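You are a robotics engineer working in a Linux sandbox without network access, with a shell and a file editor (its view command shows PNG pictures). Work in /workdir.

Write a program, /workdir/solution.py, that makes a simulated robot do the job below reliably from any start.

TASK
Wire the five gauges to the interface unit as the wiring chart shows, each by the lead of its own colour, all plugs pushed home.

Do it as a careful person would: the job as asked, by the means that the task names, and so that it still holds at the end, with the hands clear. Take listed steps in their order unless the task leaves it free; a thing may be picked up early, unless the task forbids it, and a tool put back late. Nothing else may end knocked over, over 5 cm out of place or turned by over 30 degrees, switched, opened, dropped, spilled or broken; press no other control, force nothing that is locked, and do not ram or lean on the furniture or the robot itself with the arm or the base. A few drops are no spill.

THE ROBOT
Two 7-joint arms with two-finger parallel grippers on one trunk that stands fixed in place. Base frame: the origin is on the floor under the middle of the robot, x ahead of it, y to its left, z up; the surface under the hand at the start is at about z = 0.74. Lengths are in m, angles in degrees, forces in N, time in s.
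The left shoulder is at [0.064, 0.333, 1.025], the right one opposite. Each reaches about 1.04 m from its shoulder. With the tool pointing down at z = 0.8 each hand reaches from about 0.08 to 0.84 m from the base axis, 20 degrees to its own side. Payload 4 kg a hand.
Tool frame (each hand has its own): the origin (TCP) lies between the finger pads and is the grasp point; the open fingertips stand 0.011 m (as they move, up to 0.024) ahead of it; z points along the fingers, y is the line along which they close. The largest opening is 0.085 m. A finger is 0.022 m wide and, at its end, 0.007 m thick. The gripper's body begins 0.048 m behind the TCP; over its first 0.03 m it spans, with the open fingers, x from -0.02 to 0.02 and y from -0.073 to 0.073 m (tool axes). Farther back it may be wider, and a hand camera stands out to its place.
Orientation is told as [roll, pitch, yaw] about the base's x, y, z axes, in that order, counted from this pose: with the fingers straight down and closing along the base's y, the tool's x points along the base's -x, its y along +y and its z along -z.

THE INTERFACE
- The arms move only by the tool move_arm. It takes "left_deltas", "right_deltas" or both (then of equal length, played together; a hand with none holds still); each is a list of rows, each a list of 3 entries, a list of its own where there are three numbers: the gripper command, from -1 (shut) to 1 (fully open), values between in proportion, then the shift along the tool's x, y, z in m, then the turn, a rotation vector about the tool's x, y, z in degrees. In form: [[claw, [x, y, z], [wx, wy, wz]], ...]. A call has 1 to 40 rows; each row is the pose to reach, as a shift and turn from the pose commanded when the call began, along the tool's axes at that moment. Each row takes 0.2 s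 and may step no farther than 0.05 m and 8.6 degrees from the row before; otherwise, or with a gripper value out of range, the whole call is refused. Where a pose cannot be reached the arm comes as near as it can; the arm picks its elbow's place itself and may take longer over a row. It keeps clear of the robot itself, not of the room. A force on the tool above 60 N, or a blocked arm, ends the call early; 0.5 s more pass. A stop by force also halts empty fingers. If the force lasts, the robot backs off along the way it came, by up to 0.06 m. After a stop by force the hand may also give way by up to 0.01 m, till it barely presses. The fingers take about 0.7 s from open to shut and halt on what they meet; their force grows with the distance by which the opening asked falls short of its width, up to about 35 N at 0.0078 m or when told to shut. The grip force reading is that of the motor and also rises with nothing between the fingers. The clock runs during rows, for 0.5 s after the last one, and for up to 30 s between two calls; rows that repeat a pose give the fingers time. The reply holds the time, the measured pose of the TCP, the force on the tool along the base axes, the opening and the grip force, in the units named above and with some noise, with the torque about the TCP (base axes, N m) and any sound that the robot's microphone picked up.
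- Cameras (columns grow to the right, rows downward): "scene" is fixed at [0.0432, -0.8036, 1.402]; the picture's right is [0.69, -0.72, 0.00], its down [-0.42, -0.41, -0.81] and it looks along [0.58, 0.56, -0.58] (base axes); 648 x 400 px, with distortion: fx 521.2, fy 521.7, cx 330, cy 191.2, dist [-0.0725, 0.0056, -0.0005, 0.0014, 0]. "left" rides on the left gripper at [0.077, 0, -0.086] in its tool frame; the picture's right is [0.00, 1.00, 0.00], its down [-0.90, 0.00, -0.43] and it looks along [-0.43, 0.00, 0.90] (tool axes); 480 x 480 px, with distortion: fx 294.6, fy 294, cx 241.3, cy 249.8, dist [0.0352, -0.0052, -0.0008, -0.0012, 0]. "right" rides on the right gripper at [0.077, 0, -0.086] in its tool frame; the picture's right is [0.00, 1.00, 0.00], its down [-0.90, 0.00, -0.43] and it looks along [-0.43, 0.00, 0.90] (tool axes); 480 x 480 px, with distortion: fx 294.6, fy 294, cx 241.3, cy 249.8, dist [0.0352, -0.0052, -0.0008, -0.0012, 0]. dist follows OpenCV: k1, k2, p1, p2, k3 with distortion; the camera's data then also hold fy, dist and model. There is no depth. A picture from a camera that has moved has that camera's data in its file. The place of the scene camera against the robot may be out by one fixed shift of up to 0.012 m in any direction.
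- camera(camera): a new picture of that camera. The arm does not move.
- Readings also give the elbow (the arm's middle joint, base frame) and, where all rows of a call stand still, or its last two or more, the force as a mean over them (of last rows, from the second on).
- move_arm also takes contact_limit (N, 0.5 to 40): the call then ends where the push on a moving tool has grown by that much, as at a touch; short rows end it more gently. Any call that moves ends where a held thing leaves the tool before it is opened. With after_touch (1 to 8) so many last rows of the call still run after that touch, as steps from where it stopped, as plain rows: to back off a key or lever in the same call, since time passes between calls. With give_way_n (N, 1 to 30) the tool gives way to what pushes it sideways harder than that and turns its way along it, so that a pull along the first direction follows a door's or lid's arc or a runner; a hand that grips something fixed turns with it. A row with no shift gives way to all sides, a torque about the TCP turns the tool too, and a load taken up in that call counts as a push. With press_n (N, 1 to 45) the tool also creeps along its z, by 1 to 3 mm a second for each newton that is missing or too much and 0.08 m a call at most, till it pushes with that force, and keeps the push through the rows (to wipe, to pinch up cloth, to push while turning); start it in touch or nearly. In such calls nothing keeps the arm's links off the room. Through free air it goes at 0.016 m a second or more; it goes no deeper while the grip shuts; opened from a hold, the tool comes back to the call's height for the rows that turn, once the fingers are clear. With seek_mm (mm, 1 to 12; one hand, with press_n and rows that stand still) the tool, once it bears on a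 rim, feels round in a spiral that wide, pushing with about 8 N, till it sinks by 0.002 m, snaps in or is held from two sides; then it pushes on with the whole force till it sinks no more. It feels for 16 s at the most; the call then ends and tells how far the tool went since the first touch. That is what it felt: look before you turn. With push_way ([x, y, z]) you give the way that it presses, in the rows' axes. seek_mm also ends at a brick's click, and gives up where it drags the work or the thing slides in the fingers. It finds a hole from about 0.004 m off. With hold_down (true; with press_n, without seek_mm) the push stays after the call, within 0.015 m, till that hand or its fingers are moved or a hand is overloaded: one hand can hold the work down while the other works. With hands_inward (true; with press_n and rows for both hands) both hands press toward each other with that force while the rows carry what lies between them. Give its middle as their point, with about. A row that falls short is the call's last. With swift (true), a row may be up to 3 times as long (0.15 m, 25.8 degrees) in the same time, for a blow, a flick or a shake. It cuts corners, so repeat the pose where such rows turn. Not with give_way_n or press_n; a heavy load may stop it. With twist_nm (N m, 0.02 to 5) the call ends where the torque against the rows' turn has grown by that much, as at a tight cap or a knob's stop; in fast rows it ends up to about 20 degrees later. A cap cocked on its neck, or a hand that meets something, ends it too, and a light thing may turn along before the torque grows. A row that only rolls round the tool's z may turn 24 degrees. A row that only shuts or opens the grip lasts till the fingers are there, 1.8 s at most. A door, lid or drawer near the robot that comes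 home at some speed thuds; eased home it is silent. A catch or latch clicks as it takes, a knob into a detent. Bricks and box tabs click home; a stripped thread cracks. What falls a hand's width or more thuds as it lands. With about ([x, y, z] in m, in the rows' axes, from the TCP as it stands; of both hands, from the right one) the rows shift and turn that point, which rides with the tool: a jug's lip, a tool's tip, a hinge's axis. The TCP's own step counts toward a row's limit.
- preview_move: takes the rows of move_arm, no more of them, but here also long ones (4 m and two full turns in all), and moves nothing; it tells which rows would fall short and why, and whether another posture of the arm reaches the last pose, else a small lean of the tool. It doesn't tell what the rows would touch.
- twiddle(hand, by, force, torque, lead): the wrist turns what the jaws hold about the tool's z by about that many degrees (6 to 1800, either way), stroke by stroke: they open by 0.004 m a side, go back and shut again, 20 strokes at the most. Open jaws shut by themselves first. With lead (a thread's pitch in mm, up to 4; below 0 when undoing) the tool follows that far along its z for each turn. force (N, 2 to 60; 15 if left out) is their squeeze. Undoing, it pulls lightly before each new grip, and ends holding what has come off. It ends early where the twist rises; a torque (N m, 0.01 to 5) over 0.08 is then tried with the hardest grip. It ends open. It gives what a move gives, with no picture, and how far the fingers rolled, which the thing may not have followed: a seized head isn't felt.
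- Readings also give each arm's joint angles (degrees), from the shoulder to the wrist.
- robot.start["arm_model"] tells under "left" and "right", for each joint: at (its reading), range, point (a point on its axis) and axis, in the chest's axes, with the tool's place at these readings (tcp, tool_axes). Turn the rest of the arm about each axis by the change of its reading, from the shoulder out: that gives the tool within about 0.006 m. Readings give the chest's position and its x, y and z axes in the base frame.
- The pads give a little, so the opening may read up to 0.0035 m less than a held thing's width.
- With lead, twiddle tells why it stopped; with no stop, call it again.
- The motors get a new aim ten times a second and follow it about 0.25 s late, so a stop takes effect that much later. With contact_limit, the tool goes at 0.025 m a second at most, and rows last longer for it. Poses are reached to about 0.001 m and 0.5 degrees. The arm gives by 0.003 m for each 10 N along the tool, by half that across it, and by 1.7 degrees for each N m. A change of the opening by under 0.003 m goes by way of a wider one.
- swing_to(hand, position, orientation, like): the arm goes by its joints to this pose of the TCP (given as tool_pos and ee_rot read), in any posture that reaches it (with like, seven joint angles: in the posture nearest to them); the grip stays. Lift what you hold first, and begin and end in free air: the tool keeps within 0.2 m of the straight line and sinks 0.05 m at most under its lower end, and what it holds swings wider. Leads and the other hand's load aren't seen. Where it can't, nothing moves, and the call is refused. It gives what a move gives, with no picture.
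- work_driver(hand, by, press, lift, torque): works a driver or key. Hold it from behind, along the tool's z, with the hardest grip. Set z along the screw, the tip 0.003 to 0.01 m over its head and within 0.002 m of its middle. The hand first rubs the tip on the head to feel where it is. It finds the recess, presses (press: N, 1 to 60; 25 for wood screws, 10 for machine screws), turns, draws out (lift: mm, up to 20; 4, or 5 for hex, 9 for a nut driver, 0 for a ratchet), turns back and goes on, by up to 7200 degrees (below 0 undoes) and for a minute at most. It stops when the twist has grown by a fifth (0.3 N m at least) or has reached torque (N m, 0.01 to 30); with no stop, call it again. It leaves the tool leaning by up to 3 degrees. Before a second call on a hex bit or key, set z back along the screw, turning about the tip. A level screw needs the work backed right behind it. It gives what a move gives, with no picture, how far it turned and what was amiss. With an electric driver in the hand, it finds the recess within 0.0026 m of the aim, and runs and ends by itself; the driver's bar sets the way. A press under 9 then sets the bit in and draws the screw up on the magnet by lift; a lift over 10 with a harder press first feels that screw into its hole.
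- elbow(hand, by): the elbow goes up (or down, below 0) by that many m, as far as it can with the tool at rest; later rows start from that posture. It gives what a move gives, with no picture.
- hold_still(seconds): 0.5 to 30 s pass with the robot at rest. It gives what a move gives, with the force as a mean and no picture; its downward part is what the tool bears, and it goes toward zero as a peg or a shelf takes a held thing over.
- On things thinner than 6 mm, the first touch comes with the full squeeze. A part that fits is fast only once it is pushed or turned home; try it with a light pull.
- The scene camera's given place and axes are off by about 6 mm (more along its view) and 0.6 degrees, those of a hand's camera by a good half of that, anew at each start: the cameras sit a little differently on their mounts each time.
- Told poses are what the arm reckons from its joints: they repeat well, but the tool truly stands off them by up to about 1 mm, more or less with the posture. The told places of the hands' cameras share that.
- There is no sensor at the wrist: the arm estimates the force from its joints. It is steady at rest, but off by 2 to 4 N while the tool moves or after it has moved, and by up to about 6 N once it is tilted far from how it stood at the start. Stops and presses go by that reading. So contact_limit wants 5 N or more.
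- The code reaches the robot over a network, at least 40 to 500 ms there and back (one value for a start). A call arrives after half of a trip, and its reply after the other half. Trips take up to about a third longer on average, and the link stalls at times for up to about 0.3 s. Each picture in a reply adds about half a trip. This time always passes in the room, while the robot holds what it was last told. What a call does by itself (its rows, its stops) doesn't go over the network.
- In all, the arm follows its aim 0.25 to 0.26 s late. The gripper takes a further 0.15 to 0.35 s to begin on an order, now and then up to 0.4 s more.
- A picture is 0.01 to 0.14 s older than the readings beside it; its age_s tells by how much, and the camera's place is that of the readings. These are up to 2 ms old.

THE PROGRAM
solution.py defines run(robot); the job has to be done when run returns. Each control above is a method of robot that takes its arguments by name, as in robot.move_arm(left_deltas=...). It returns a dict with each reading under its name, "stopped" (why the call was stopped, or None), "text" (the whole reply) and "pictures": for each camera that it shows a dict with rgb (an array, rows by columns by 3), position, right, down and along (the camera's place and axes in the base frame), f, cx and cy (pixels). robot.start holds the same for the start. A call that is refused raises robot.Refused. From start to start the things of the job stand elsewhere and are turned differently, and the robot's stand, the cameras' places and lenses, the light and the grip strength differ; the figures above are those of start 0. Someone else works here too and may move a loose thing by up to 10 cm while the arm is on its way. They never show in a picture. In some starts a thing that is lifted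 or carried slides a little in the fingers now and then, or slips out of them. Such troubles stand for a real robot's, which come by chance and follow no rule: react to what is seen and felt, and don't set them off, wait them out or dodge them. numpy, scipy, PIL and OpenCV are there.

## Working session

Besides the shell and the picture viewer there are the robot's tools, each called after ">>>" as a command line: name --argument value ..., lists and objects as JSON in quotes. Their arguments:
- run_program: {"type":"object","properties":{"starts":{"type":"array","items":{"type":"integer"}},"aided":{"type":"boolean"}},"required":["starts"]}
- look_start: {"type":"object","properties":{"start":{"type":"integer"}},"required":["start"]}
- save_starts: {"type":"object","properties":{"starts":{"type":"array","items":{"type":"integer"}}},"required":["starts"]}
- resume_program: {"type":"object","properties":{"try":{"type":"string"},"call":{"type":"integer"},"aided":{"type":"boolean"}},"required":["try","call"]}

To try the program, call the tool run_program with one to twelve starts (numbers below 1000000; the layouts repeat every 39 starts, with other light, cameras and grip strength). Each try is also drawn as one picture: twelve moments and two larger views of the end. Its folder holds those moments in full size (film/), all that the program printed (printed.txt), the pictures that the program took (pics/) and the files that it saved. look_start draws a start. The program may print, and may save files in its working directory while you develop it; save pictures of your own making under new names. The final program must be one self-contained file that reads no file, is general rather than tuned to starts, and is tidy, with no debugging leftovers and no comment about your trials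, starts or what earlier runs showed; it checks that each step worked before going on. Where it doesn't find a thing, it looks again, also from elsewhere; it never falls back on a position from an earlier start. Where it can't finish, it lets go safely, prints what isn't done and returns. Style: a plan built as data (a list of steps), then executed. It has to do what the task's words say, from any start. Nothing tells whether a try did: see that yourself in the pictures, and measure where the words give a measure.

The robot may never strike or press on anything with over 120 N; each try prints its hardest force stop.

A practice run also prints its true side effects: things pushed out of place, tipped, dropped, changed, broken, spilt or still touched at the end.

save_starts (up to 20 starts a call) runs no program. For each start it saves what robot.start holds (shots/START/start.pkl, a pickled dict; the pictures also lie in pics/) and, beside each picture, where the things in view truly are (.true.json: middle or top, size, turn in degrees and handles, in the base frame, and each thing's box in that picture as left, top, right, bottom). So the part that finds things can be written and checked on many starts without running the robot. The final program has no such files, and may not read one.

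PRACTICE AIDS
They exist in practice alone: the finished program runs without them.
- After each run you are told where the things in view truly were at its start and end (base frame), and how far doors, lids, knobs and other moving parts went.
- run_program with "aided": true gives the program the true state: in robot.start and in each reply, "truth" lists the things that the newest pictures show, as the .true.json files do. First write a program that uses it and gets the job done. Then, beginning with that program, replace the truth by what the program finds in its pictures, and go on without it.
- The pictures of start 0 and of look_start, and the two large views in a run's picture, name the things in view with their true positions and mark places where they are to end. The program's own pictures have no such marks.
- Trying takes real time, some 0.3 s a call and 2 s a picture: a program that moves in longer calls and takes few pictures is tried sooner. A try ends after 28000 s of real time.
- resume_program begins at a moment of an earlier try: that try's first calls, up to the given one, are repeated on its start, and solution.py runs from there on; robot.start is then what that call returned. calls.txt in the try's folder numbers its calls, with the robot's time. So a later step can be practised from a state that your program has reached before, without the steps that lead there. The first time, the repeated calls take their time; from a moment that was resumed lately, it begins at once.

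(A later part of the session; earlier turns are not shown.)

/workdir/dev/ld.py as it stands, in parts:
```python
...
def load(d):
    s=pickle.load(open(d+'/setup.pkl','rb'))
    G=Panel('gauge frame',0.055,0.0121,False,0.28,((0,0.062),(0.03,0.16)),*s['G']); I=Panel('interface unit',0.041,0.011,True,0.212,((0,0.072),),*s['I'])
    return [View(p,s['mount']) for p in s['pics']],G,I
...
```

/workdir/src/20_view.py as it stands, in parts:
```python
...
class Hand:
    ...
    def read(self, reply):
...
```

```bash
cd /workdir && sed -n 75,200p src/70_job.py; cat dev/wrap.py; cat dev/story.py
```

```text
    def sight_fingers(self):
        self.hand.grip(0.0)
        view = self.hand.look()
        self.fingers = finger_sighting(view, *self.hand.pose_in(view))

    def calibrate(self):
        self.hand.mount_error, misfit = adjust(self.sightings, self.fingers, self.panels, self.hand.mount_error,
                                               self.bench + SOCKET_HEIGHT, self.bench_doubt)
        return misfit

    def find_boxes(self):
        """Find both rows of sockets, then measure them, and the camera's mount, from several sides."""
        hand, missing = self.hand, list(self.panels)
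        hand.width = FULL_OPENING
        self.sightings = []
        for eye in ((0.31, -0.35, 1.04), (0.31, -0.15, 1.04), (0.31, -0.55, 1.04), (0.22, -0.35, 1.08)):
            if missing:
                view = hand.look_from(eye, 0, 35)
                found = [panel for panel in missing if find_panel(view, panel, self.bench + SOCKET_HEIGHT)]
                self.sightings += ring_sightings(view, found, 0.006)
                missing = [panel for panel in missing if panel not in found]
        if missing:
            raise Setback(f"the {missing[0].name} was not found")
        for panel, turn, lean, distance in ((self.gauges, 0, 15, 0.25), (self.gauges, -35, 35, 0.24),
                                            (self.gauges, 35, 35, 0.24), (self.interface, 35, 35, 0.24),
                                            (self.interface, -35, 35, 0.24), (self.interface, 0, 20, 0.2)):
            yaw = panel.yaw + turn
            view = hand.look_from(panel.middle - distance * bearing(yaw, lean - 73), yaw, lean)
            self.close_views[panel, turn] = view
            self.sightings += ring_sightings(view, self.panels, 0.013)
            misfit = self.calibrate()
        if misfit > 0.8 or np.abs(hand.mount_error[:3]).max() > 0.018:
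            raise Setback("the pictures of the sockets disagree")

    def read_wiring(self):
        box = self.interface
        for back, aside, lean in ((0.14, 0.0, 50), (0.13, 0.06, 58), (0.13, -0.06, 58), (0.22, 0.0, 55)):
            view = self.hand.look_from(box.middle - back * box.inward + aside * box.right + 0.23 * UP, 0, lean)
            channels = read_chart(view, self.close_views[box, 0], box)
            if channels:
                gauges = read_gauge_sockets([self.close_views[self.gauges, turn] for turn in (-35, 0, 35)], self.gauges)
                self.sockets = [Socket(colour, panel, places[colour]) for colour in COLOURS
                                for panel, places in ((self.gauges, gauges), (box, channels))]
                for first, second in zip(self.sockets[::2], self.sockets[1::2]):
                    first.mate, second.mate = second, first
                return
        raise Setback("the chart could not be read")

    def feel_bench(self):
        """Touch a bare spot of the bench to learn how low the fingers can go."""
        hand, area = self.hand, self.map_bench(0.0, 0.0)
        gaps = np.min([panel.gap(area.points) for panel in self.panels], 0)
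        room = ndimage.distance_transform_edt(area.seen & ~area.layers["lead"] & ~area.layers["dark"] & (gaps > 0.03))
        merit = room.clip(0, 30) - 50 * np.abs(gaps - 0.1) - 20 * np.abs(area.points[..., 1] - hand.aim[1])
        spot = area.points.reshape(-1, 3)[merit.argmax()]
        hand.width = 2 * BODY_RADIUS
        hand.move([*spot[:2], self.bench + TIP_DROP + 0.022], tool_axes(0, WORK_LEAN), rest=1)
        hand.feel(hand.aim - 0.045 * UP)
        hand.move(hand.aim - 0.002 * UP, rest=2, touching=True)
        felt = hand.position[2] - TIP_DROP
        self.rise()
        if abs(felt + SOCKET_HEIGHT - self.gauges.middle[2]) > 0.008:
            raise Setback("the bench was not felt where the sockets show it")
        self.bench, self.bench_doubt = felt, 0.0003
        self.calibrate()

    def face(self, panel):
        """A picture of a box's sockets and top."""
        self.rise()
        self.keep_posture()
        self.hand.width = FULL_OPENING
        return self.hand.look_from(panel.middle - 0.14 * panel.inward + 0.205 * UP, panel.yaw, 30)

    def learn_marks(self):
        self.marks = {panel: marks_on_top(self.face(panel), panel) for panel in self.panels}

    # ------------------------------------------------------------ reviewing and planning

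    def follow(self, panel):
        """Find a box anew, for it stands loose on the bench; gives a picture of it."""
        for right, inward in ((0, 0), (0.06, 0), (-0.06, 0), (0, -0.06), (0, 0.06)):
            view = self.face(panel.moved(right, inward, 0))
            for again in range(4):
                moved = follow_panel(view, panel, self.marks[panel])
                if moved is None:
                    break
                if moved < 0.004 and (again or right == inward == 0):
                    return view
                view = self.face(panel)
        raise Setback(f"the {panel.name} was not found")

    def inspect(self, panel, view):
        """See which plugs are still in their sockets, and how far they stand out."""
        for socket in self.sockets:
            if socket.panel is panel:
                goal = socket.goal
                plug = fit_plug(view, replace(goal, middle=goal.middle - 0.003 * goal.axis), 0.005, 0.002, yaw=6)
                there, ring = plug.score > 0.3, bare_ring(view, panel, socket.index)
                socket.ring = max(socket.ring, ring)
                socket.filled = (socket.filled or there) and ring < 0.45 * socket.ring
                socket.out = (goal.middle - plug.middle) @ goal.axis if there else 0.0

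    def map_bench(self, aside, back):
        self.keep_posture()
        self.hand.width = FULL_OPENING
        middle = (self.gauges.hole(0) + self.interface.hole(4)) / 2 + (-0.15 - back, aside, -SOCKET_HEIGHT)
        return BenchMap(self.hand.look_down(middle, 0.36, 5, 5), self.bench, self.panels, middle, 0.3)

    def loose_plugs(self, area, colours):
        """The plugs on a map but for those that sit in their sockets."""
        seated = [slide_in_sight(area.view, socket.goal.middle, UP, area.origin)
                  for socket in self.sockets if socket.filled]
        return [plug for colour in colours for plug in area.plugs[colour]
                if all(np.linalg.norm(plug.middle - place) > 0.011 for place in seated)]

    def blocks(self, loose=()):
        blocks = [Block(panel.middle + (setback + 0.1) * panel.inward, panel.yaw, 0.1, panel.width / 2,
                        self.bench + height, 8.0) for panel in self.panels for setback, height in panel.tiers]
        plugs = [(socket.goal, 3.0) for socket in self.sockets if socket.filled] + [(plug, 0.5) for plug in loose]
        return blocks + [Block(plug.middle - 0.003 * plug.axis, plug.yaw, 0.02, BODY_RADIUS,
                               plug.middle[2] + BODY_RADIUS - 0.001, cost) for plug, cost in plugs]

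    def find_loose_plugs(self, wanted):
        """For each colour, so many of its plugs, each with the map that shows it best."""
        seen, found, self.areas = [], {}, []


# ======== dev wrapper
import builtins as _bi, pickle as _pk, sys as _sys, traceback as _tb
_run=run; LIMIT=1800
def run(robot):
    np.set_printoptions(precision=4,suppress=True,linewidth=250,legacy='1.25')
    L=open('log.txt','w'); st=dict(n=0,pic=0,t=0,job=None)
    def log(*a): _bi.print(*a,file=L,flush=True)
    def caller():
        f=_sys._getframe(2); names=[]
        while f:
            if isinstance(f.f_locals.get('self'),Job) and f.f_code.co_name!='w': names.append(f.f_code.co_name)
            f=f.f_back
        return names[0] if names else '?'
    class Proxy:
        start=robot.start; Refused=robot.Refused
        def __getattr__(s,name):
            fn=getattr(robot,name)
            def call(**k):
                assert st['t']<LIMIT,'DEV TIME LIMIT'
                r=fn(**k); st['n']+=1; who=caller()
                if name=='camera':
                    j=st['job']; pic=dict(r['pictures'][k['camera']]); rgb=pic.pop('rgb')
                    pic['png']=cv2.imencode('.png',np.asarray(rgb))[1]
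                    _pk.dump(dict(pic=pic,truth=r.get('truth'),mount=j.hand.mount_error,bench=j.bench,panels=[(p.middle,p.yaw) for p in j.panels],held=j.load and (j.load.socket.colour,j.load.middle,j.load.axis),
                        pose=(j.hand.position,j.hand.axes),done=[(x.colour,j.panels.index(x.panel),x.index,x.filled) for x in j.sockets]),open('p%03d_%s.pkl'%(st['pic'],who),'wb'))
                    log('#%d PIC %d %s'%(st['n'],st['pic'],who),r.get('heard') or ''); st['pic']+=1
                    for t in r.get('truth') or []:
                        d=np.array(t.get('centre',[0,0,0]))-j.hand.position
                        if t['name'].endswith('plug') and np.linalg.norm(d[:2])<0.025 and d[2]>-0.12: log('      TRUE',t['name'],t['centre'],t['yaw']+90,t['tilt'],'in hand',(j.hand.axes.T@d*1e3).round(1))
                else:
                    st['t']=r.get('time')
                    log('#%d %s t=%s'%(st['n'],who,r.get('time')),r['right_tool_pos'],r['right_ee_rot'],'F',r['right_wrist_force'],'o',r['right_opening'],(r['stopped'] or '')[:110],r.get('heard') or '','J',*np.rint(r['right_joint angles']).astype(int))
                return r
            return call
    def spy(owner,name,show=lambda a,r:r):
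        f=owner[name] if isinstance(owner,dict) else getattr(owner,name)
        def w(*a,**k):
            if name in ('take','press','search'): log('==',name,repr(a[1]))
            try: r=f(*a,**k)
            except Setback as e: log('  !!',name,e); raise
            if not (r is None and name not in shows) and not (name in ('fit_plug','size_up') and 'review' in [x.name for x in _tb.extract_stack()]): log('  >',name,show(a,r))
            return r
        w.__name__=name
        if isinstance(owner,dict): owner[name]=w
        else: setattr(owner,name,w)
    Plug.__repr__=lambda p:'%s%s y%.1f p%.1f s%.2f'%(p.colour,p.middle,p.yaw,p.pitch,p.score)
    Socket.__repr__=lambda s:s.colour[0]+s.panel.name[0].upper()
    Grasp.__repr__=lambda g:'GRASP%s y%.0f w%.3f e%s body%d rev%d c%.2f'%(g.position,g.yaw,g.width,(np.array(g.entry)*1e3).round(),g.on_body,g.reverse,g.cost)
    g=globals()
    for n in ('fit_plug','check_panel','read_chart','free_place','plan_grasp','follow_panel'): spy(g,n)
    spy(g,'finger_sighting',lambda a,r:r[2])
    init=Job.__init__
    def ini(s,r): st['job']=s; init(s,r)
    Job.__init__=ini
    shows=dict(calibrate=lambda a,r:(round(r,2),a[0].hand.mount_error,[(p.middle,round(p.yaw,1)) for p in a[0].panels],round(a[0].bench,4)),
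      survey=lambda a,r:[(s,s.plug.middle[:2].round(3),round(s.plug.yaw),round(s.plug.clutter,1)) for s in a[0].sockets if s.plug], plan=lambda a,r:[x.subjects[0] if x.action=='take' else x.action for x in r if x.action not in ('carry','insert','review')], sight_load=lambda a,r:((a[0].load.middle*1e3).round(1),round(np.degrees(np.arcsin(a[0].load.axis[2])),1)),
      inspect=lambda a,r:([(s,round(s.out*1e3,1)) for s in a[0].sockets if s.filled and s.panel is a[1]],a[1].middle,round(a[1].yaw,1),a[0].hand.snaps,a[0].hand.pops))
    for n in ('calibrate','survey','sight_load','plan','size_up','push','set_aside','take','carry','insert','press','search','review','inspect'):
        if hasattr(Job,n): spy(Job,n,shows.get(n,lambda a,r:r))
    import builtins; notes=[]
    g['print']=lambda *a: (notes.append(' '.join(repr(x) if isinstance(x,Socket) else str(x) for x in a)),log('PRINT',*a))
    try: _run(Proxy())
    except Exception: log(_tb.format_exc()); _bi.print(_tb.format_exc()[-60:])
    j=st['job']; builtins.print('t',st['t'],'pics',st['pic'],'filled',sum(s.filled for s in j.sockets),'snaps',j.hand.snaps,'pops',j.hand.pops,'setbacks',len(notes),*[n for n in notes if 'Not done' in n])
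import re,sys,glob
# story.py RUN [first last] : one line per take
for f in sorted(glob.glob('/workdir/runs/%s/log.txt'%sys.argv[1])):
    out=[f.split('/')[-2]]; 
    for l in open(f):
        l=l.rstrip()
        if l.startswith('=='): out.append(l[3:].replace('take ',''))
        elif re.match(r'#\d+ PIC \d+ map_closely',l): out[-1]+=' %s p%s'%(l.split()[0],l.split()[2])
        elif '> plan_grasp' in l:
            m=re.search(r'y(\S+) w\S+ e\[(.*?)\] body(\d) rev(\d) c([\d.]+)',l); e=[int(float(x)) for x in m[2].split()]
            out[-1]+=' y%s c%.1f%s%s%s'%(m[1],float(m[5]),' e%s'%e if any(e) else '',' CABLE'*(m[3]=='0'),' REV'*(m[4]=='1'))
        elif '!!' in l: out[-1]+=' !'+' '.join(l.split()[2:]).replace('the ','')[:22]
        elif '> push' in l: out[-1]+=' ok' if 'True' in l else ' MISS'
        elif '> free_place' in l: out[-1]+=' aside'
        elif '> follow_panel' in l and float(l.split()[-1])>0.002: out[-1]+=' BOX%.0f'%(1e3*float(l.split()[-1]))
        elif l.startswith('#'):
            if 'pop' in l: out[-1]+=' POP%d(%s %s)'%(l.count('pop'),*l.split()[:2])
            elif 'thud' in l: out[-1]+=' THUD(%s %s)'%tuple(l.split()[:2])
            if 'stopped' in l and 'feel_bench' not in l: out[-1]+=' stop(%s %s)'%tuple(l.split()[:2])
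        elif 'Traceback' in l: out[-1]+=' CRASH'
    if len(sys.argv)>3: out=out[int(sys.argv[2]):int(sys.argv[3])]
    s=''
    for o in out:
        m=re.fullmatch(r'(\w\w) #\d+ p\d+ y\S+ c(\S+)( e\[.*\])? ok',o)
        s+=(' '+m[1]+('(%s)'%m[2] if float(m[2])>0.5 else '')) if m else '\n  '+o+' |'
    print(s.strip())
```

```bash
cd /workdir && python3 dev/story.py '021*16*'; ls runs | tail -8; cat dev/show.py
```

```text
021_start16 | wG gG gI(0.7) bG wI(0.8)
  rI #182 p56 y23 c2.4 e[40, -12] stop(#194 carry) !plug was lost or caugh aside stop(#198 rise) |
  rI #209 p63 y-8 c1.5 e[40, 9] stop(#221 carry) !plug was lost or caugh aside stop(#222 set_aside) stop(#226 rise) stop(#227 rise) stop(#228 rise) BOX62 |
  rI #242 p71 y-14 c2.5 stop(#250 carry) !plug was lost or caugh aside stop(#251 set_aside) |
  rI #265 p78 y-19 c1.2 e[40, 0] !plug has to be laid do aside |
  press gI stop(#300 push) !stopped in row 2 (righ !stopped in row 2 (righ BOX14 | rI yI yG(2.7) rG(2.0) bI
020_start20
020_start21
021_start13
021_start16
021_start19
021_start20
021_start22
021_start23
exec(open('/workdir/dev/ld.py').read())
# usage: show.py cols scale run n n n run n n ...   (n followed by c = crop at fingers)
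ims=[];lab=[]
for a in sys.argv[3:]:
    if 'start' in a: d=a; continue
    s=pic(d,int(a.rstrip('c'))); im=s['v'].rgb
    if a.endswith('c'): im=cv2.resize(im[215:375,165:325],None,fx=3,fy=3,interpolation=cv2.INTER_CUBIC)
    ims.append(im[::-1,::-1]); lab.append(d.split('start')[1]+':'+s['name'])
mont(ims,int(sys.argv[1]),scale=float(sys.argv[2]),labels=lab)
```

```bash
cd /workdir && awk '/^#182 /,/^#242 /' runs/021_start16/log.txt | cut -c1-230 | sed 's/ J .*//' ; python3 dev/show.py 4 0.8 021_start16 56 57 58 60 63 64 65 66
```

```text
#182 PIC 56 map_closely 
  > fit_plug red[ 0.5512 -0.2392  0.7456] y22.8 p0.0 s0.45
  > plan_grasp GRASP[ 0.5438 -0.2424  0.7663] y23 w0.024 e[ 40. -12.] body1 rev0 c2.35
#183 approach t=411.6 [0.5293, -0.2424, 0.9263] [0.1, -14.9, 22.6] F [0.3, -0.2, -0.2] o 0.0239  
#184 approach t=413.2 [0.5442, -0.2422, 0.826] [0.1, -14.8, 22.6] F [-0.2, -0.2, 0.9] o 0.0239  
#185 PIC 57 approach 
      TRUE red plug [0.552, -0.24, 0.747] 22.0 89 in hand [12.4 -1.1 78.4]
  > fit_plug red[ 0.5518 -0.2388  0.7456] y24.0 p0.0 s0.43
#186 close_on t=415.2 [0.5864, -0.2367, 0.8168] [0.1, -14.8, 23.9] F [-0.3, 0.0, 0.9] o 0.0  
#187 close_on t=419.7 [0.586, -0.2367, 0.7673] [0.1, -14.8, 23.9] F [-0.2, -0.4, 0.3] o 0.0  
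#188 close_on t=421.6 [0.5814, -0.2262, 0.7674] [0.0, -14.8, 23.9] F [1.5, 0.8, -0.1] o 0.0  
#189 close_on t=423.2 [0.582, -0.2257, 0.7675] [0.0, -14.8, 23.9] F [-0.2, 1.0, 0.2] o 0.0239  
#190 close_on t=426.9 [0.5448, -0.2423, 0.766] [0.0, -14.8, 23.9] F [0.9, -0.1, 0.5] o 0.0239  
#191 close_on t=428.3 [0.545, -0.2422, 0.766] [0.0, -14.8, 23.9] F [0.9, -0.1, 1.0] o 0.0141  
#192 PIC 58 sight_load 
      TRUE red plug [0.551, -0.24, 0.747] 24.0 89 in hand [-1.3 -0.4 20. ]
  > fit_plug red[ 0.5514 -0.2393  0.7453] y23.9 p-1.1 s0.36
  > sight_load (array([-1.5, -0.2, 22.2]), 16.0)
#193 check_hold t=430.3 [0.5663, -0.2392, 0.7734] [0.0, -14.8, 23.9] F [-0.3, 0.4, 0.8] o 0.0141  
#194 carry t=440.5 [0.5557, -0.3955, 0.834] [0.0, -16.3, 3.5] F [1.4, 0.9, -1.6] o 0.0141 stopped in row 10 (right hand): the force on the tool changed by as much as was asked; the commanded pose now  
  !! carry the plug was lost or caught on the way
PRINT carry red plug in socket 2 of the interface unit - the plug was lost or caught on the way
  > free_place [ 0.553  -0.3671  0.7456]
#195 set_aside t=444.6 [0.5458, -0.3674, 0.8347] [-0.2, -14.5, 0.0] F [2.5, 0.1, -0.9] o 0.0141  
#196 set_aside t=450.2 [0.5444, -0.367, 0.7683] [-0.1, -14.4, 0.0] F [1.0, 0.6, 1.4] o 0.0141  
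#197 let_go t=451.6 [0.5446, -0.367, 0.7685] [-0.1, -14.4, 0.0] F [0.9, 0.6, 0.6] o 0.0236  
#198 rise t=455.9 [0.5421, -0.3665, 0.8411] [0.3, -14.9, 0.1] F [3.7, 1.7, -1.3] o 0.0236 stopped in row 4 (right hand): the force on the tool changed by as much as was asked; the commanded pose now l 
#199 rise t=463.4 [0.5307, -0.3062, 0.9388] [0.1, -14.7, 0.1] F [0.5, 0.0, -0.6] o 0.0236  
  > plan []
#200 face t=465.4 [0.6239, -0.4571, 0.9418] [-0.1, -29.6, 0.7] F [1.0, 0.0, 1.8] o 0.0851  
#201 PIC 59 face 
  > follow_panel 0.00010302036030251926
  > inspect ([(gI, -1.1), (wI, -1.3)], array([ 0.6547, -0.455 ,  0.7726]), 0.8, 5, 0)
#202 face t=469.7 [0.6324, -0.1716, 0.9413] [-0.6, -30.0, 0.3] F [0.0, -0.3, -0.1] o 0.0851  
#203 PIC 60 face 
  > follow_panel 0.00019506919195177302
  > inspect ([(gG, -1.0), (bG, -1.0), (wG, -1.3)], array([ 0.6623, -0.1713,  0.7728]), 0.1, 5, 0)
#204 map_bench t=473.4 [0.5617, -0.1392, 1.0192] [-0.1, -5.0, 0.1] F [1.4, -0.1, 0.4] o 0.0851  
#205 PIC 61 map_bench 
#206 map_bench t=477.3 [0.5613, -0.4599, 1.0195] [0.0, -5.0, 0.0] F [0.6, 1.8, -0.8] o 0.0851  
#207 PIC 62 map_bench 
  > survey [(rG, array([ 0.555, -0.193]), 12, 0.7), (rI, array([ 0.551, -0.367]), -12, 1.0), (bI, array([ 0.535, -0.475]), -48, 0.0), (yG, array([ 0.585, -0.063]), -18, 0.0), (yI, array([ 0.571, -0.111]), -12, 0.8)]
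  > plan [rI, yI, yG, rG, bI]
== take rI
#208 map_closely t=480.1 [0.5993, -0.3673, 0.9392] [-0.2, -4.0, -0.1] F [1.4, 0.2, -0.2] o 0.0851  
#209 PIC 63 map_closely 
  > fit_plug red[ 0.5517 -0.3664  0.7456] y-8.0 p0.0 s0.39
  > plan_grasp GRASP[ 0.5438 -0.3652  0.7663] y-8 w0.024 e[40.  9.] body1 rev0 c1.51
#210 approach t=482.6 [0.5287, -0.3657, 0.9262] [0.0, -14.7, -8.1] F [1.3, 0.4, 0.7] o 0.0243  
#211 approach t=484.2 [0.5432, -0.365, 0.8255] [-0.1, -14.7, -8.0] F [0.8, 1.3, 0.6] o 0.0243  
#212 PIC 64 approach 
      TRUE red plug [0.553, -0.366, 0.747] -7.0 90 in hand [10.4  0.5 78.4]
  > fit_plug red[ 0.5514 -0.366   0.7456] y-7.0 p0.0 s0.41
#213 close_on t=486.3 [0.5839, -0.3613, 0.817] [-0.3, -15.0, -7.1] F [0.7, -0.6, 0.5] o 0.0  
#214 close_on t=490.6 [0.5838, -0.3602, 0.7674] [-0.3, -15.0, -7.1] F [0.9, -0.4, 1.9] o 0.0  
#215 close_on t=492.4 [0.5832, -0.3701, 0.7672] [-0.3, -15.0, -7.1] F [-0.1, 1.6, 0.5] o 0.0  
#216 close_on t=494.0 [0.5832, -0.3698, 0.7672] [-0.3, -15.0, -7.1] F [-0.1, 0.6, 0.1] o 0.0236  
#217 close_on t=497.8 [0.5437, -0.3648, 0.7665] [-0.3, -15.0, -7.1] F [0.8, 0.7, 0.4] o 0.0239  
#218 close_on t=499.3 [0.5437, -0.3647, 0.7664] [-0.3, -15.0, -7.1] F [1.0, 0.3, 1.0] o 0.0141  
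#219 PIC 65 sight_load 
      TRUE red plug [0.553, -0.366, 0.747] -7.0 90 in hand [-4.  -0.  21.2]
  > fit_plug red[ 0.5524 -0.3662  0.7454] y-7.2 p-0.5 s0.33
  > sight_load (array([-3.5,  0.1, 22.8]), 15.6)
#220 check_hold t=501.2 [0.5636, -0.3626, 0.7734] [-0.4, -15.0, -7.1] F [0.5, -0.1, 0.5] o 0.0141  
#221 carry t=506.5 [0.5524, -0.3949, 0.8339] [0.3, -15.8, -2.1] F [3.0, 1.3, -1.3] o 0.0141 stopped in row 6 (right hand): the force on the tool changed by as much as was asked; the commanded pose now l 
  !! carry the plug was lost or caught on the way
PRINT carry red plug in socket 2 of the interface unit - the plug was lost or caught on the way
  > free_place [ 0.553  -0.3991  0.7456]
#222 set_aside t=509.7 [0.5483, -0.3965, 0.8346] [0.5, -15.1, 0.5] F [2.3, 1.8, -1.1] o 0.0141 stopped in row 6 (right hand): the force on the tool changed by as much as was asked; the commanded pose now l 
#223 set_aside t=511.1 [0.5483, -0.3903, 0.835] [0.4, -15.0, 0.6] F [1.1, -0.4, -0.5] o 0.0141  
#224 set_aside t=516.7 [0.5493, -0.3899, 0.7691] [0.4, -15.2, 0.7] F [1.8, 1.4, 2.2] o 0.0141  
#225 let_go t=518.5 [0.5495, -0.3896, 0.769] [0.5, -15.4, 0.8] F [2.7, 1.4, 2.5] o 0.0243  
#226 rise t=522.0 [0.5465, -0.3888, 0.8222] [0.6, -15.4, 0.7] F [3.6, 2.5, -0.7] o 0.0243 stopped in row 4 (right hand): the force on the tool changed by as much as was asked; the commanded pose now l 
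#227 rise t=525.3 [0.5422, -0.3901, 0.865] [0.7, -15.2, 0.4] F [2.2, 3.2, -1.7] o 0.0243 stopped in row 3 (right hand): the force on the tool changed by as much as was asked; the commanded pose now l 
#228 rise t=529.3 [0.5419, -0.4568, 0.8647] [0.8, -15.1, 0.6] F [2.1, 4.6, -1.8] o 0.0247 stopped in row 4 (right hand): the force on the tool changed by as much as was asked; the commanded pose now l 
#229 rise t=540.7 [0.532, -0.2774, 0.9391] [0.5, -15.1, 0.6] F [0.9, 0.1, -0.1] o 0.0243  
#230 rise t=541.6 [0.5319, -0.2774, 0.9391] [0.5, -15.1, 0.6] F [1.0, 0.1, -0.1] o 0.0243  
  > plan []
#231 face t=543.8 [0.6236, -0.4568, 0.9426] [-0.2, -29.8, 0.7] F [0.6, -1.0, 0.6] o 0.0851  
#232 PIC 66 face 
  > follow_panel 0.061785189073052194
#233 face t=546.6 [0.6006, -0.4925, 0.9426] [0.1, -30.2, 19.4] F [1.0, 0.8, 1.1] o 0.0851  
#234 PIC 67 face 
  > follow_panel 0.00031584717277244323
  > inspect ([(gI, 1.8), (wI, -1.4)], array([ 0.6296, -0.4818,  0.7726]), 19.5, 5, 0)
#235 face t=550.9 [0.6323, -0.1716, 0.9411] [-0.4, -30.1, 0.2] F [0.4, -0.7, 0.8] o 0.0851  
#236 PIC 68 face 
  > follow_panel 0.00018571994120604451
  > inspect ([(gG, -1.1), (bG, -0.9), (wG, -1.2)], array([ 0.6623, -0.1713,  0.7728]), 0.1, 5, 0)
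#237 map_bench t=554.6 [0.5622, -0.1503, 1.0193] [0.1, -5.0, 0.1] F [1.1, -0.3, -0.4] o 0.0851  
#238 PIC 69 map_bench 
#239 map_bench t=558.4 [0.5619, -0.4713, 1.0194] [0.0, -5.0, 0.0] F [0.1, 0.1, 0.5] o 0.0851  
#240 PIC 70 map_bench 
  > survey [(rG, array([ 0.556, -0.192]), 12, 1.3), (rI, array([ 0.562, -0.388]), -12, 1.4), (bI, array([ 0.526, -0.496]), -66, 0.7), (yG, array([ 0.588, -0.062]), -18, 0.0), (yI, array([ 0.572, -0.112]), -18, 0.5)]
  > plan [rI, bI, yI, yG, rG]
== take rI
#241 map_closely t=561.3 [0.6105, -0.389, 0.9403] [-0.2, -3.9, -0.2] F [0.7, 0.2, 0.1] o 0.0851  
#242 PIC 71 map_closely 
```

View /workdir/v/m.png

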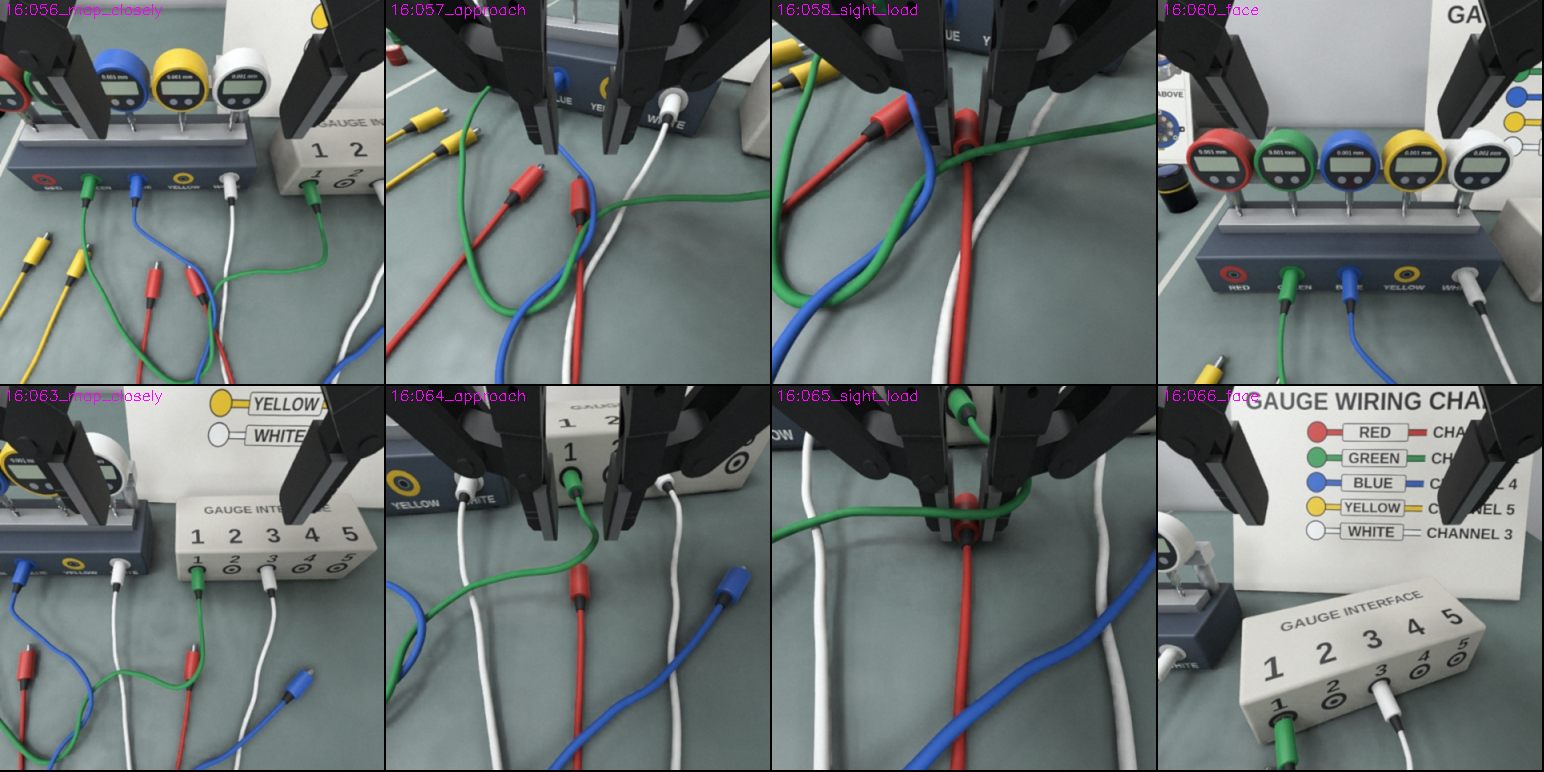

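```bash
cd /workdir; python3 dev/story.py '0[12][901]_*' | cut -c1-200
```

```text
011_start0 |
019_start4 | wG yG bI yI rG gG(0.9)
  wI #207 p64 y-16 c2.6 CABLE !plug has to be laid do aside |
  wI #230 p71 y-15 c1.1 e[40, 0] !fingers closed on noth |
  wI #257 p80 y-20 c2.6 e[40, 0] stop(#266 close_on) !fingers closed on noth | gI rI
  wI #344 p108 y52 c3.4 REV !plug has to be laid do aside |
  wI #369 p116 y42 c2.7 REV !plug has to be laid do aside |
  wI #394 p124 y-8 c2.0 REV !plug has to be laid do aside |
  wI #419 p132 y-21 c2.0 REV !plug has to be laid do aside |
  wI #440 p138 y-2 c3.4 REV !plug has to be laid do aside |
  wI #461 p144 y90 c1.1 e[40, 12] ok BOX2 |
  press wI ok | bG
020_start11 | bI bG yI
  rG #122 p40 y-6 c2.9 CABLE !plug has to be laid do aside | rG gG rI(2.4) wI(2.0)
  gI #257 p77 y-95 c0.6 ok BOX5 |
  press bG ok |
  press gI ok | wG yG(0.9)
020_start13 | rI
  wG #68 p24 y-5 c4.2 e[40, 15] !plug has to be laid do aside | wG bG wI(2.9)
  gG #180 p58 y23 c5.7 CABLE stop(#184 close_on) !fingers closed on noth |
  gG #204 p66 y79 c36.2 e[40, -12] !arm fell short | yG
  gG #257 p85 y79 c37.8 e[40, -12] !arm fell short |
  gI #271 p90 y-6 c3.9 CABLE !plug has to be laid do aside | rG gG
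  gI #344 p111 y-19 c4.3 CABLE !plug has to be laid do aside |
  gI #367 p118 y-11 c1.8 e[-20, 0] !a cable is caught betw aside | gI bI yI
020_start16 | yG rG(1.4) wG rI(2.7) bG wI(4.9)
  yI #217 p64 y49 c2.6 CABLE !plug has to be laid do aside |
  yI #242 p72 y73 c3.2 CABLE !plug has to be laid do aside stop(#248 set_aside) |
  yI #268 p80 y78 c3.9 CABLE !plug has to be laid do aside stop(#274 set_aside) |
  yI #288 p85 y-99 c4.1 CABLE REV !plug has to be laid do aside stop(#294 set_aside) |
  yI #308 p90 y81 c4.3 CABLE !plug has to be laid do aside stop(#314 set_aside) |
  yI #334 p98 y68 c5.2 CABLE !plug has to be laid do aside stop(#340 set_aside) |
  yI #360 p106 y64 c3.4 CABLE !plug has to be laid do aside stop(#366 set_aside) |
  yI #380 p111 y28 c5.4 CABLE !plug has to be laid do aside |
  press rG ok | yI gG(2.4)
  gI #477 p136 y132 c3.4 CABLE REV stop(#481 close_on) !plug has to be laid do aside |
  gI #497 p141 y-56 c2.2 e[40, 21] !fingers closed on noth | gI(2.4) bI
020_start17 | gI bI wI(1.0)
  gG #126 p40 y-17 c3.2 !plug has to be laid do aside | rI(2.0)
  gG #180 p56 y118 c2.2 e[-20, 0] !plug has to be laid do aside | gG wG bG yG yI rG
020_start18 | gI wI
  gG #94 p32 y-20 c1.8 !a cable is caught betw aside | gG(1.9) wG(1.4) rI rG(1.5) bI bG yG yI
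020_start19 | rG yG(0.9) bI bG yI
  gG #180 p56 y3 c0.0 stop(#188 carry) !plug was lost or caugh aside stop(#189 set_aside) | gG(2.3)
  press gG ok |
  wI #256 p75 y156 c3.8 CABLE REV !plug has to be laid do aside |
  wI #277 p81 y-16 c4.6 CABLE !plug has to be laid do aside |
  wI #296 p86 y-10 c0.0 stop(#304 carry) !plug was lost or caugh aside stop(#305 set_aside) stop(#309 rise) | wI(2.7) gI rI(2.3)
  wG #409 p117 y-28 c4.2 CABLE stop(#413 close_on) !fingers closed on noth |
  wG #427 p122 y-51 c3.8 CABLE !plug has to be laid do aside | wG(1.9)
020_start20 | wI gI(0.9) rI(0.8) wG yG
  gG #186 p57 y-26 c1.2 !a cable is caught betw aside stop(#194 set_aside) |
  gG #208 p64 y-34 c2.6 e[-20, 0] !a cable is caught betw aside stop(#217 set_aside) |
  gG #231 p71 y-31 c1.4 !a cable is caught betw aside stop(#240 set_aside) stop(#242 set_aside) |
  gG #254 p78 y-27 c2.1 e[-12, 0] !a cable is caught betw aside stop(#263 set_aside) |
  gG #277 p85 y-24 c2.7 CABLE !plug has to be laid do aside | gG bI yI rG bG
020_start21 | wG wI gI rI yG(2.7) bI yI(0.6) gG(2.2) rG(0.7) bG
021_start13 | gI wI(0.7) wG(2.5)
  gG #130 p40 y-18 c2.8 CABLE !plug had to be drawn o | rI gG rG bG bI yG yI(1.5)
021_start16 | wG gG gI(0.7) bG wI(0.8)
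  rI #182 p56 y23 c2.4 e[40, -12] stop(#194 carry) !plug was lost or caugh aside stop(#198 rise) |
  rI #209 p63 y-8 c1.5 e[40, 9] stop(#221 carry) !plug was lost or caugh aside stop(#222 set_aside) stop(#226 rise) stop(#227 rise) stop(#228 rise) BOX62 |
  rI #242 p71 y-14 c2.5 stop(#250 carry) !plug was lost or caugh aside stop(#251 set_aside) |
  rI #265 p78 y-19 c1.2 e[40, 0] !plug has to be laid do aside |
  press gI stop(#300 push) !stopped in row 2 (righ !stopped in row 2 (righ BOX14 | rI yI yG(2.7) rG(2.0) bI
021_start19 | rG yG(1.0) gG gI
  wI #153 p48 y-11 c3.2 !plug has to be laid do aside | wI rI(1.8) wG(1.2)
  yI #260 p80 y41 c0.0 aside | bG bI
  yI #335 p103 y8 c0.0 !plug has to be laid do aside | yI
021_start20 | yG
  yI #68 p24 y21 c0.0 aside | rG(0.9) gG wI rI(0.7) gI wG bG bI yI
021_start22 | gG gI rI wI
  rG #155 p51 y57 c2.7 CABLE !plug had to be drawn o | rG(0.9) wG bG bI yG yI(1.7)
021_start23 | wG(0.9) wI(2.5)
  gI #100 p32 y5 c3.5 !plug has to be laid do aside stop(#110 set_aside) | gI gG(1.2) rI yG rG bG bI yI
```

```bash
cd /workdir && cat dev/exp.py; sed -n '219,232p' runs/021_start16/calls.txt | cut -c1-150; cat dev/ld.py; awk '/^== press/,/^#312 /' runs/021_start16/log.txt | cut -c1-230 | sed 's/ J .*//'
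```

```text
def run(robot):
    np.set_printoptions(precision=4,suppress=True)
    r=robot.move_arm(right_deltas=[[-1,[0,0,0],[0,0,0]]]); r=dict(r); r['pictures']=robot.camera(camera='right')['pictures']
    class P:
        start=r
        def __getattr__(s,n): return getattr(robot,n)
    h=Hand(P(),'right'); h.width=0
    ax=tool_axes(0,15); z=0.835
    ok=h.travel([([*h.aim[:2],z],h.aim_axes),([0.6,-0.63,z],ax)],step=0.005,contact_limit=6)
    print(ok,h.position,h.force,h.pops,h.stopped)
    h.look()
    for k in range(12):
        h.travel([(h.aim+(0,-0.004,0),h.aim_axes)],rest=2,touching=True); print(h.position[1],h.force,h.pops)
        if h.pops: break
219 499.6 s camera
220 501.2 s move_arm
221 506.5 s move_arm
222 509.7 s move_arm
223 511.1 s move_arm
224 516.7 s move_arm
225 518.5 s move_arm
226 522.0 s move_arm
227 525.3 s move_arm
228 529.3 s move_arm
229 540.7 s move_arm
230 541.6 s move_arm
231 543.8 s move_arm
232 544.0 s camera
import glob,pickle,json,sys,time
src=''.join(open(f).read() for f in sorted(glob.glob('/workdir/src/*.py')))
exec(compile(src,'SRC','exec'))
from PIL import Image
np.set_printoptions(precision=4,suppress=True,linewidth=200)
def load(d):
    s=pickle.load(open(d+'/setup.pkl','rb'))
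    G=Panel('gauge frame',0.055,0.0121,False,0.28,((0,0.062),(0.03,0.16)),*s['G']); I=Panel('interface unit',0.041,0.011,True,0.212,((0,0.072),),*s['I'])
    return [View(p,s['mount']) for p in s['pics']],G,I
def mont(ims,cols,out='/workdir/v/m.png',scale=1,labels=None):
    ims=[np.ascontiguousarray(np.clip(np.nan_to_num(i),0,255).astype(np.uint8)) for i in ims]
    ims=[np.dstack([i]*3) if i.ndim==2 else i for i in ims]
    if scale!=1: ims=[cv2.resize(i,None,fx=scale,fy=scale,interpolation=cv2.INTER_CUBIC if scale>1 else cv2.INTER_AREA) for i in ims]
    if labels:
        for i,l in zip(ims,labels): cv2.putText(i,str(l),(3,14),0,0.5,(255,0,255),1)
    h=max(i.shape[0] for i in ims)+2;w=max(i.shape[1] for i in ims)+2
    rows=(len(ims)+cols-1)//cols
    M=np.zeros((rows*h,cols*w,3),np.uint8)
    for k,i in enumerate(ims): M[k//cols*h:k//cols*h+i.shape[0],k%cols*w:k%cols*w+i.shape[1]]=i
    Image.fromarray(M).save(out)
SETUPS=sorted(glob.glob('/workdir/runs/008_start*'),key=lambda d:int(d.split('start')[1]))
def truth_start(n):
    out=[]
    for f in glob.glob('/workdir/shots/%d/pics/*.true.json'%n):
        for t in json.load(open(f))['things']:
            if t['name'].endswith('plug') and not any(t['name']==o['name'] and t['centre']==o['centre'] for o in out): out.append(t)
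    return out
PAL=dict(red=(255,0,0),green=(0,200,0),blue=(40,80,255),yellow=(255,220,0),white=(255,255,255),dark=(0,0,0))
def draw_map(m,plugs=()):
    im=np.where(m.seen[...,None],110,60)*np.ones(3); im=im.astype(np.uint8)
    for k,c in PAL.items(): im[m.layers[k]]=c
    for p in plugs:
        a=((p.middle-m.origin)[:2]*1000)[::-1]; b=a+p.axis[:2][::-1]*25
        cv2.line(im,tuple(np.rint(a).astype(int).tolist()),tuple(np.rint(b).astype(int).tolist()),(255,0,255),1)
    return im[::-1,::-1]
def draw_fit(v,p,half=50,sc=4):
    px,nr,b=outline(v,p.middle[None],p.axis[None]); c=np.rint(px[0].mean(0)).astype(int)
    g=np.arange(-half,half,1/sc); im=np.nan_to_num(v.at_pixels(np.dstack(np.meshgrid(g+c[0],g+c[1])))).astype(np.uint8)
    for q,n in zip(px[0],nr[0]):
        a=(q-c+half)*sc; cv2.line(im,tuple(np.rint(a).astype(int).tolist()),tuple(np.rint(a+n*3).astype(int).tolist()),(255,0,255),1)
    return im
def pic(d,n):
    f=glob.glob('/workdir/runs/%s/p%03d_*.pkl'%(d,n))[0]; s=pickle.load(open(f,'rb'))
    s['pic']['rgb']=cv2.imdecode(s['pic']['png'],1); s['name']=f.split('/')[-1][1:-4]
    s['v']=View(s['pic'],s['mount'])
    s['G']=Panel('gauge frame',0.055,0.0121,False,0.28,((0,0.062),(0.03,0.16)),*s['panels'][0]); s['I']=Panel('interface unit',0.041,0.011,True,0.212,((0,0.072),),*s['panels'][1])
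    return s
== press gI
#289 press t=677.8 [0.5647, -0.4174, 0.9389] [0.0, -15.1, 19.6] F [0.3, -0.4, 1.1] o 0.0239  
#290 press t=679.4 [0.5736, -0.4146, 0.8329] [0.1, -15.1, 19.6] F [0.0, 0.3, 0.0] o 0.0239  
#291 press t=683.1 [0.5736, -0.4143, 0.7931] [0.1, -15.1, 19.5] F [0.7, 0.5, -0.1] o 0.0239  
#292 press t=684.5 [0.5737, -0.4146, 0.7933] [0.0, -15.1, 19.5] F [1.0, 0.1, 0.4] o 0.0137  
#293 push t=686.1 [0.5745, -0.4147, 0.7933] [0.0, -14.6, 19.5] F [-7.2, -2.0, 2.1] o 0.0137  
#294 push t=687.5 [0.5763, -0.4139, 0.7928] [0.0, -14.5, 19.5] F [-11.1, -3.4, 3.4] o 0.0133  
#295 push t=688.8 [0.579, -0.4125, 0.7931] [0.0, -14.5, 19.6] F [-11.7, -3.5, 3.5] o 0.0133  
#296 push t=690.2 [0.5822, -0.4109, 0.7935] [0.0, -14.5, 19.6] F [-11.1, -2.2, 3.2] o 0.0129  
#297 push t=691.5 [0.5844, -0.4102, 0.7933] [0.1, -14.5, 19.7] F [-10.0, -2.1, 2.4] o 0.0125  
#298 push t=692.9 [0.5866, -0.4092, 0.7933] [0.1, -14.4, 19.6] F [-12.1, -2.0, 3.2] o 0.0122  
#299 push t=694.3 [0.5919, -0.4076, 0.7979] [0.0, -15.1, 19.7] F [-9.1, -1.4, 9.8] o 0.0  
#300 push t=695.9 [0.5919, -0.4069, 0.7987] [0.1, -15.1, 19.5] F [-0.1, 0.1, 1.1] o 0.0 stopped in row 2 (right hand): the held thing left the tool; the commanded pose is now the measured one 
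  !! push stopped in row 2 (right hand): the held thing left the tool; the commanded pose is now the measured one
  !! press stopped in row 2 (right hand): the held thing left the tool; the commanded pose is now the measured one
PRINT press green plug in socket 1 of the interface unit - stopped in row 2 (right hand): the held thing left the tool; the commanded pose is now the measured one
#301 let_go t=697.5 [0.5918, -0.4069, 0.7987] [0.1, -15.1, 19.6] F [0.1, 0.4, 0.0] o 0.0099  
#302 rise t=704.5 [0.5822, -0.407, 0.9383] [0.0, -15.1, 19.6] F [1.7, -0.7, 0.4] o 0.0099  
  > plan []
#303 face t=706.6 [0.6007, -0.4924, 0.9419] [0.0, -30.0, 19.7] F [-0.1, -0.2, -0.2] o 0.0847  
#304 PIC 85 face 
  > follow_panel 0.013525609368821856
#305 face t=708.9 [0.6059, -0.4862, 0.9414] [0.1, -30.0, 15.9] F [-0.8, -1.4, -1.0] o 0.0847  
#306 PIC 86 face 
  > follow_panel 0.0005271169340824722
  > inspect ([(gI, 8.3), (wI, -0.8)], array([ 0.6353, -0.4777,  0.7726]), 15.8, 5, 0)
#307 face t=713.6 [0.6328, -0.1726, 0.9419] [0.2, -29.9, 0.1] F [1.1, 0.1, -0.2] o 0.0847  
#308 PIC 87 face 
  > follow_panel 0.00031338570644845465
  > inspect ([(gG, -0.5), (bG, -0.7), (wG, -1.3)], array([ 0.6623, -0.1713,  0.7728]), 0.1, 5, 0)
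#309 map_bench t=717.1 [0.562, -0.15, 1.0197] [0.1, -5.2, -0.3] F [0.4, 1.0, -0.3] o 0.0847  
#310 PIC 88 map_bench 
#311 map_bench t=721.5 [0.5635, -0.4685, 1.0194] [-0.1, -5.0, 0.0] F [0.2, 0.5, -0.1] o 0.0847  
#312 PIC 89 map_bench 
```

```bash
cd /workdir && python3 - <<'E'
exec(open('dev/ld.py').read())
for f in sorted(glob.glob('runs/021_start16/p*_face.pkl')):
    s=pickle.load(open(f,'rb'))
    T=s['truth']; b=[t for t in T if 'interface' in t['name']]
    g=[t for t in T if t['name']=='green plug' and t['centre'][1]<-0.33 and t['centre'][2]>0.76]
    if g: print(f[-13:],[(t['centre'],t['yaw']+90,t['tilt']) for t in g],[(t.get('centre'),t['yaw']) for t in b])
E
python3 dev/show.py 4 0.8 021_start16 59 67 71 72 73 78 85 86
```

```text
p036_face.pkl [([0.641, -0.374, 0.774], 0.0, 90)] [([0.698, -0.455, 0.776], -89.0)]
p037_face.pkl [([0.641, -0.374, 0.774], 0.0, 90)] []
p044_face.pkl [([0.641, -0.374, 0.774], 0.0, 90)] [([0.698, -0.455, 0.776], -89.0)]
p045_face.pkl [([0.641, -0.374, 0.774], 0.0, 90)] []
p052_face.pkl [([0.641, -0.374, 0.774], 1.0, 90)] [([0.698, -0.455, 0.776], -89.0)]
p053_face.pkl [([0.641, -0.374, 0.774], 1.0, 90)] []
p059_face.pkl [([0.64, -0.374, 0.775], 1.0, 87)] [([0.698, -0.455, 0.776], -89.0)]
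p060_face.pkl [([0.64, -0.374, 0.775], 1.0, 87)] []
p066_face.pkl [([0.587, -0.411, 0.775], 19.0, 88)] [([0.671, -0.468, 0.776], -71.0)]
p067_face.pkl [([0.587, -0.411, 0.775], 19.0, 88)] [([0.671, -0.468, 0.776], -71.0)]
p068_face.pkl [([0.587, -0.411, 0.775], 19.0, 88)] []
p074_face.pkl [([0.586, -0.414, 0.769], 31.0, 103)] [([0.67, -0.468, 0.776], -70.0)]
p075_face.pkl [([0.586, -0.414, 0.769], 31.0, 103)] []
p081_face.pkl [([0.584, -0.41, 0.771], 18.0, 97)] [([0.67, -0.468, 0.776], -70.0)]
p082_face.pkl [([0.584, -0.41, 0.771], 18.0, 97)] []
p085_face.pkl [([0.596, -0.405, 0.769], 26.0, 103)] [([0.677, -0.467, 0.776], -74.0)]
p086_face.pkl [([0.596, -0.405, 0.769], 26.0, 103)] [([0.677, -0.467, 0.776], -74.0)]
p087_face.pkl [([0.596, -0.405, 0.769], 26.0, 103)] []
p094_face.pkl [([0.596, -0.405, 0.77], 22.0, 99)] [([0.677, -0.467, 0.776], -74.0)]
p095_face.pkl [([0.596, -0.405, 0.77], 22.0, 99)] []
p102_face.pkl [([0.596, -0.405, 0.771], 22.0, 99)] [([0.677, -0.466, 0.776], -74.0)]
p103_face.pkl [([0.596, -0.405, 0.771], 22.0, 99)] []
p110_face.pkl [([0.596, -0.405, 0.771], 22.0, 98)] [([0.677, -0.466, 0.776], -74.0)]
p111_face.pkl [([0.596, -0.405, 0.771], 22.0, 98)] []
p118_face.pkl [([0.596, -0.405, 0.771], 21.0, 98)] [([0.677, -0.466, 0.776], -74.0)]
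p119_face.pkl [([0.596, -0.405, 0.771], 21.0, 98)] []
p126_face.pkl [([0.596, -0.404, 0.771], 21.0, 98)] [([0.677, -0.466, 0.776], -74.0)]
p127_face.pkl [([0.596, -0.404, 0.771], 21.0, 98)] []
```

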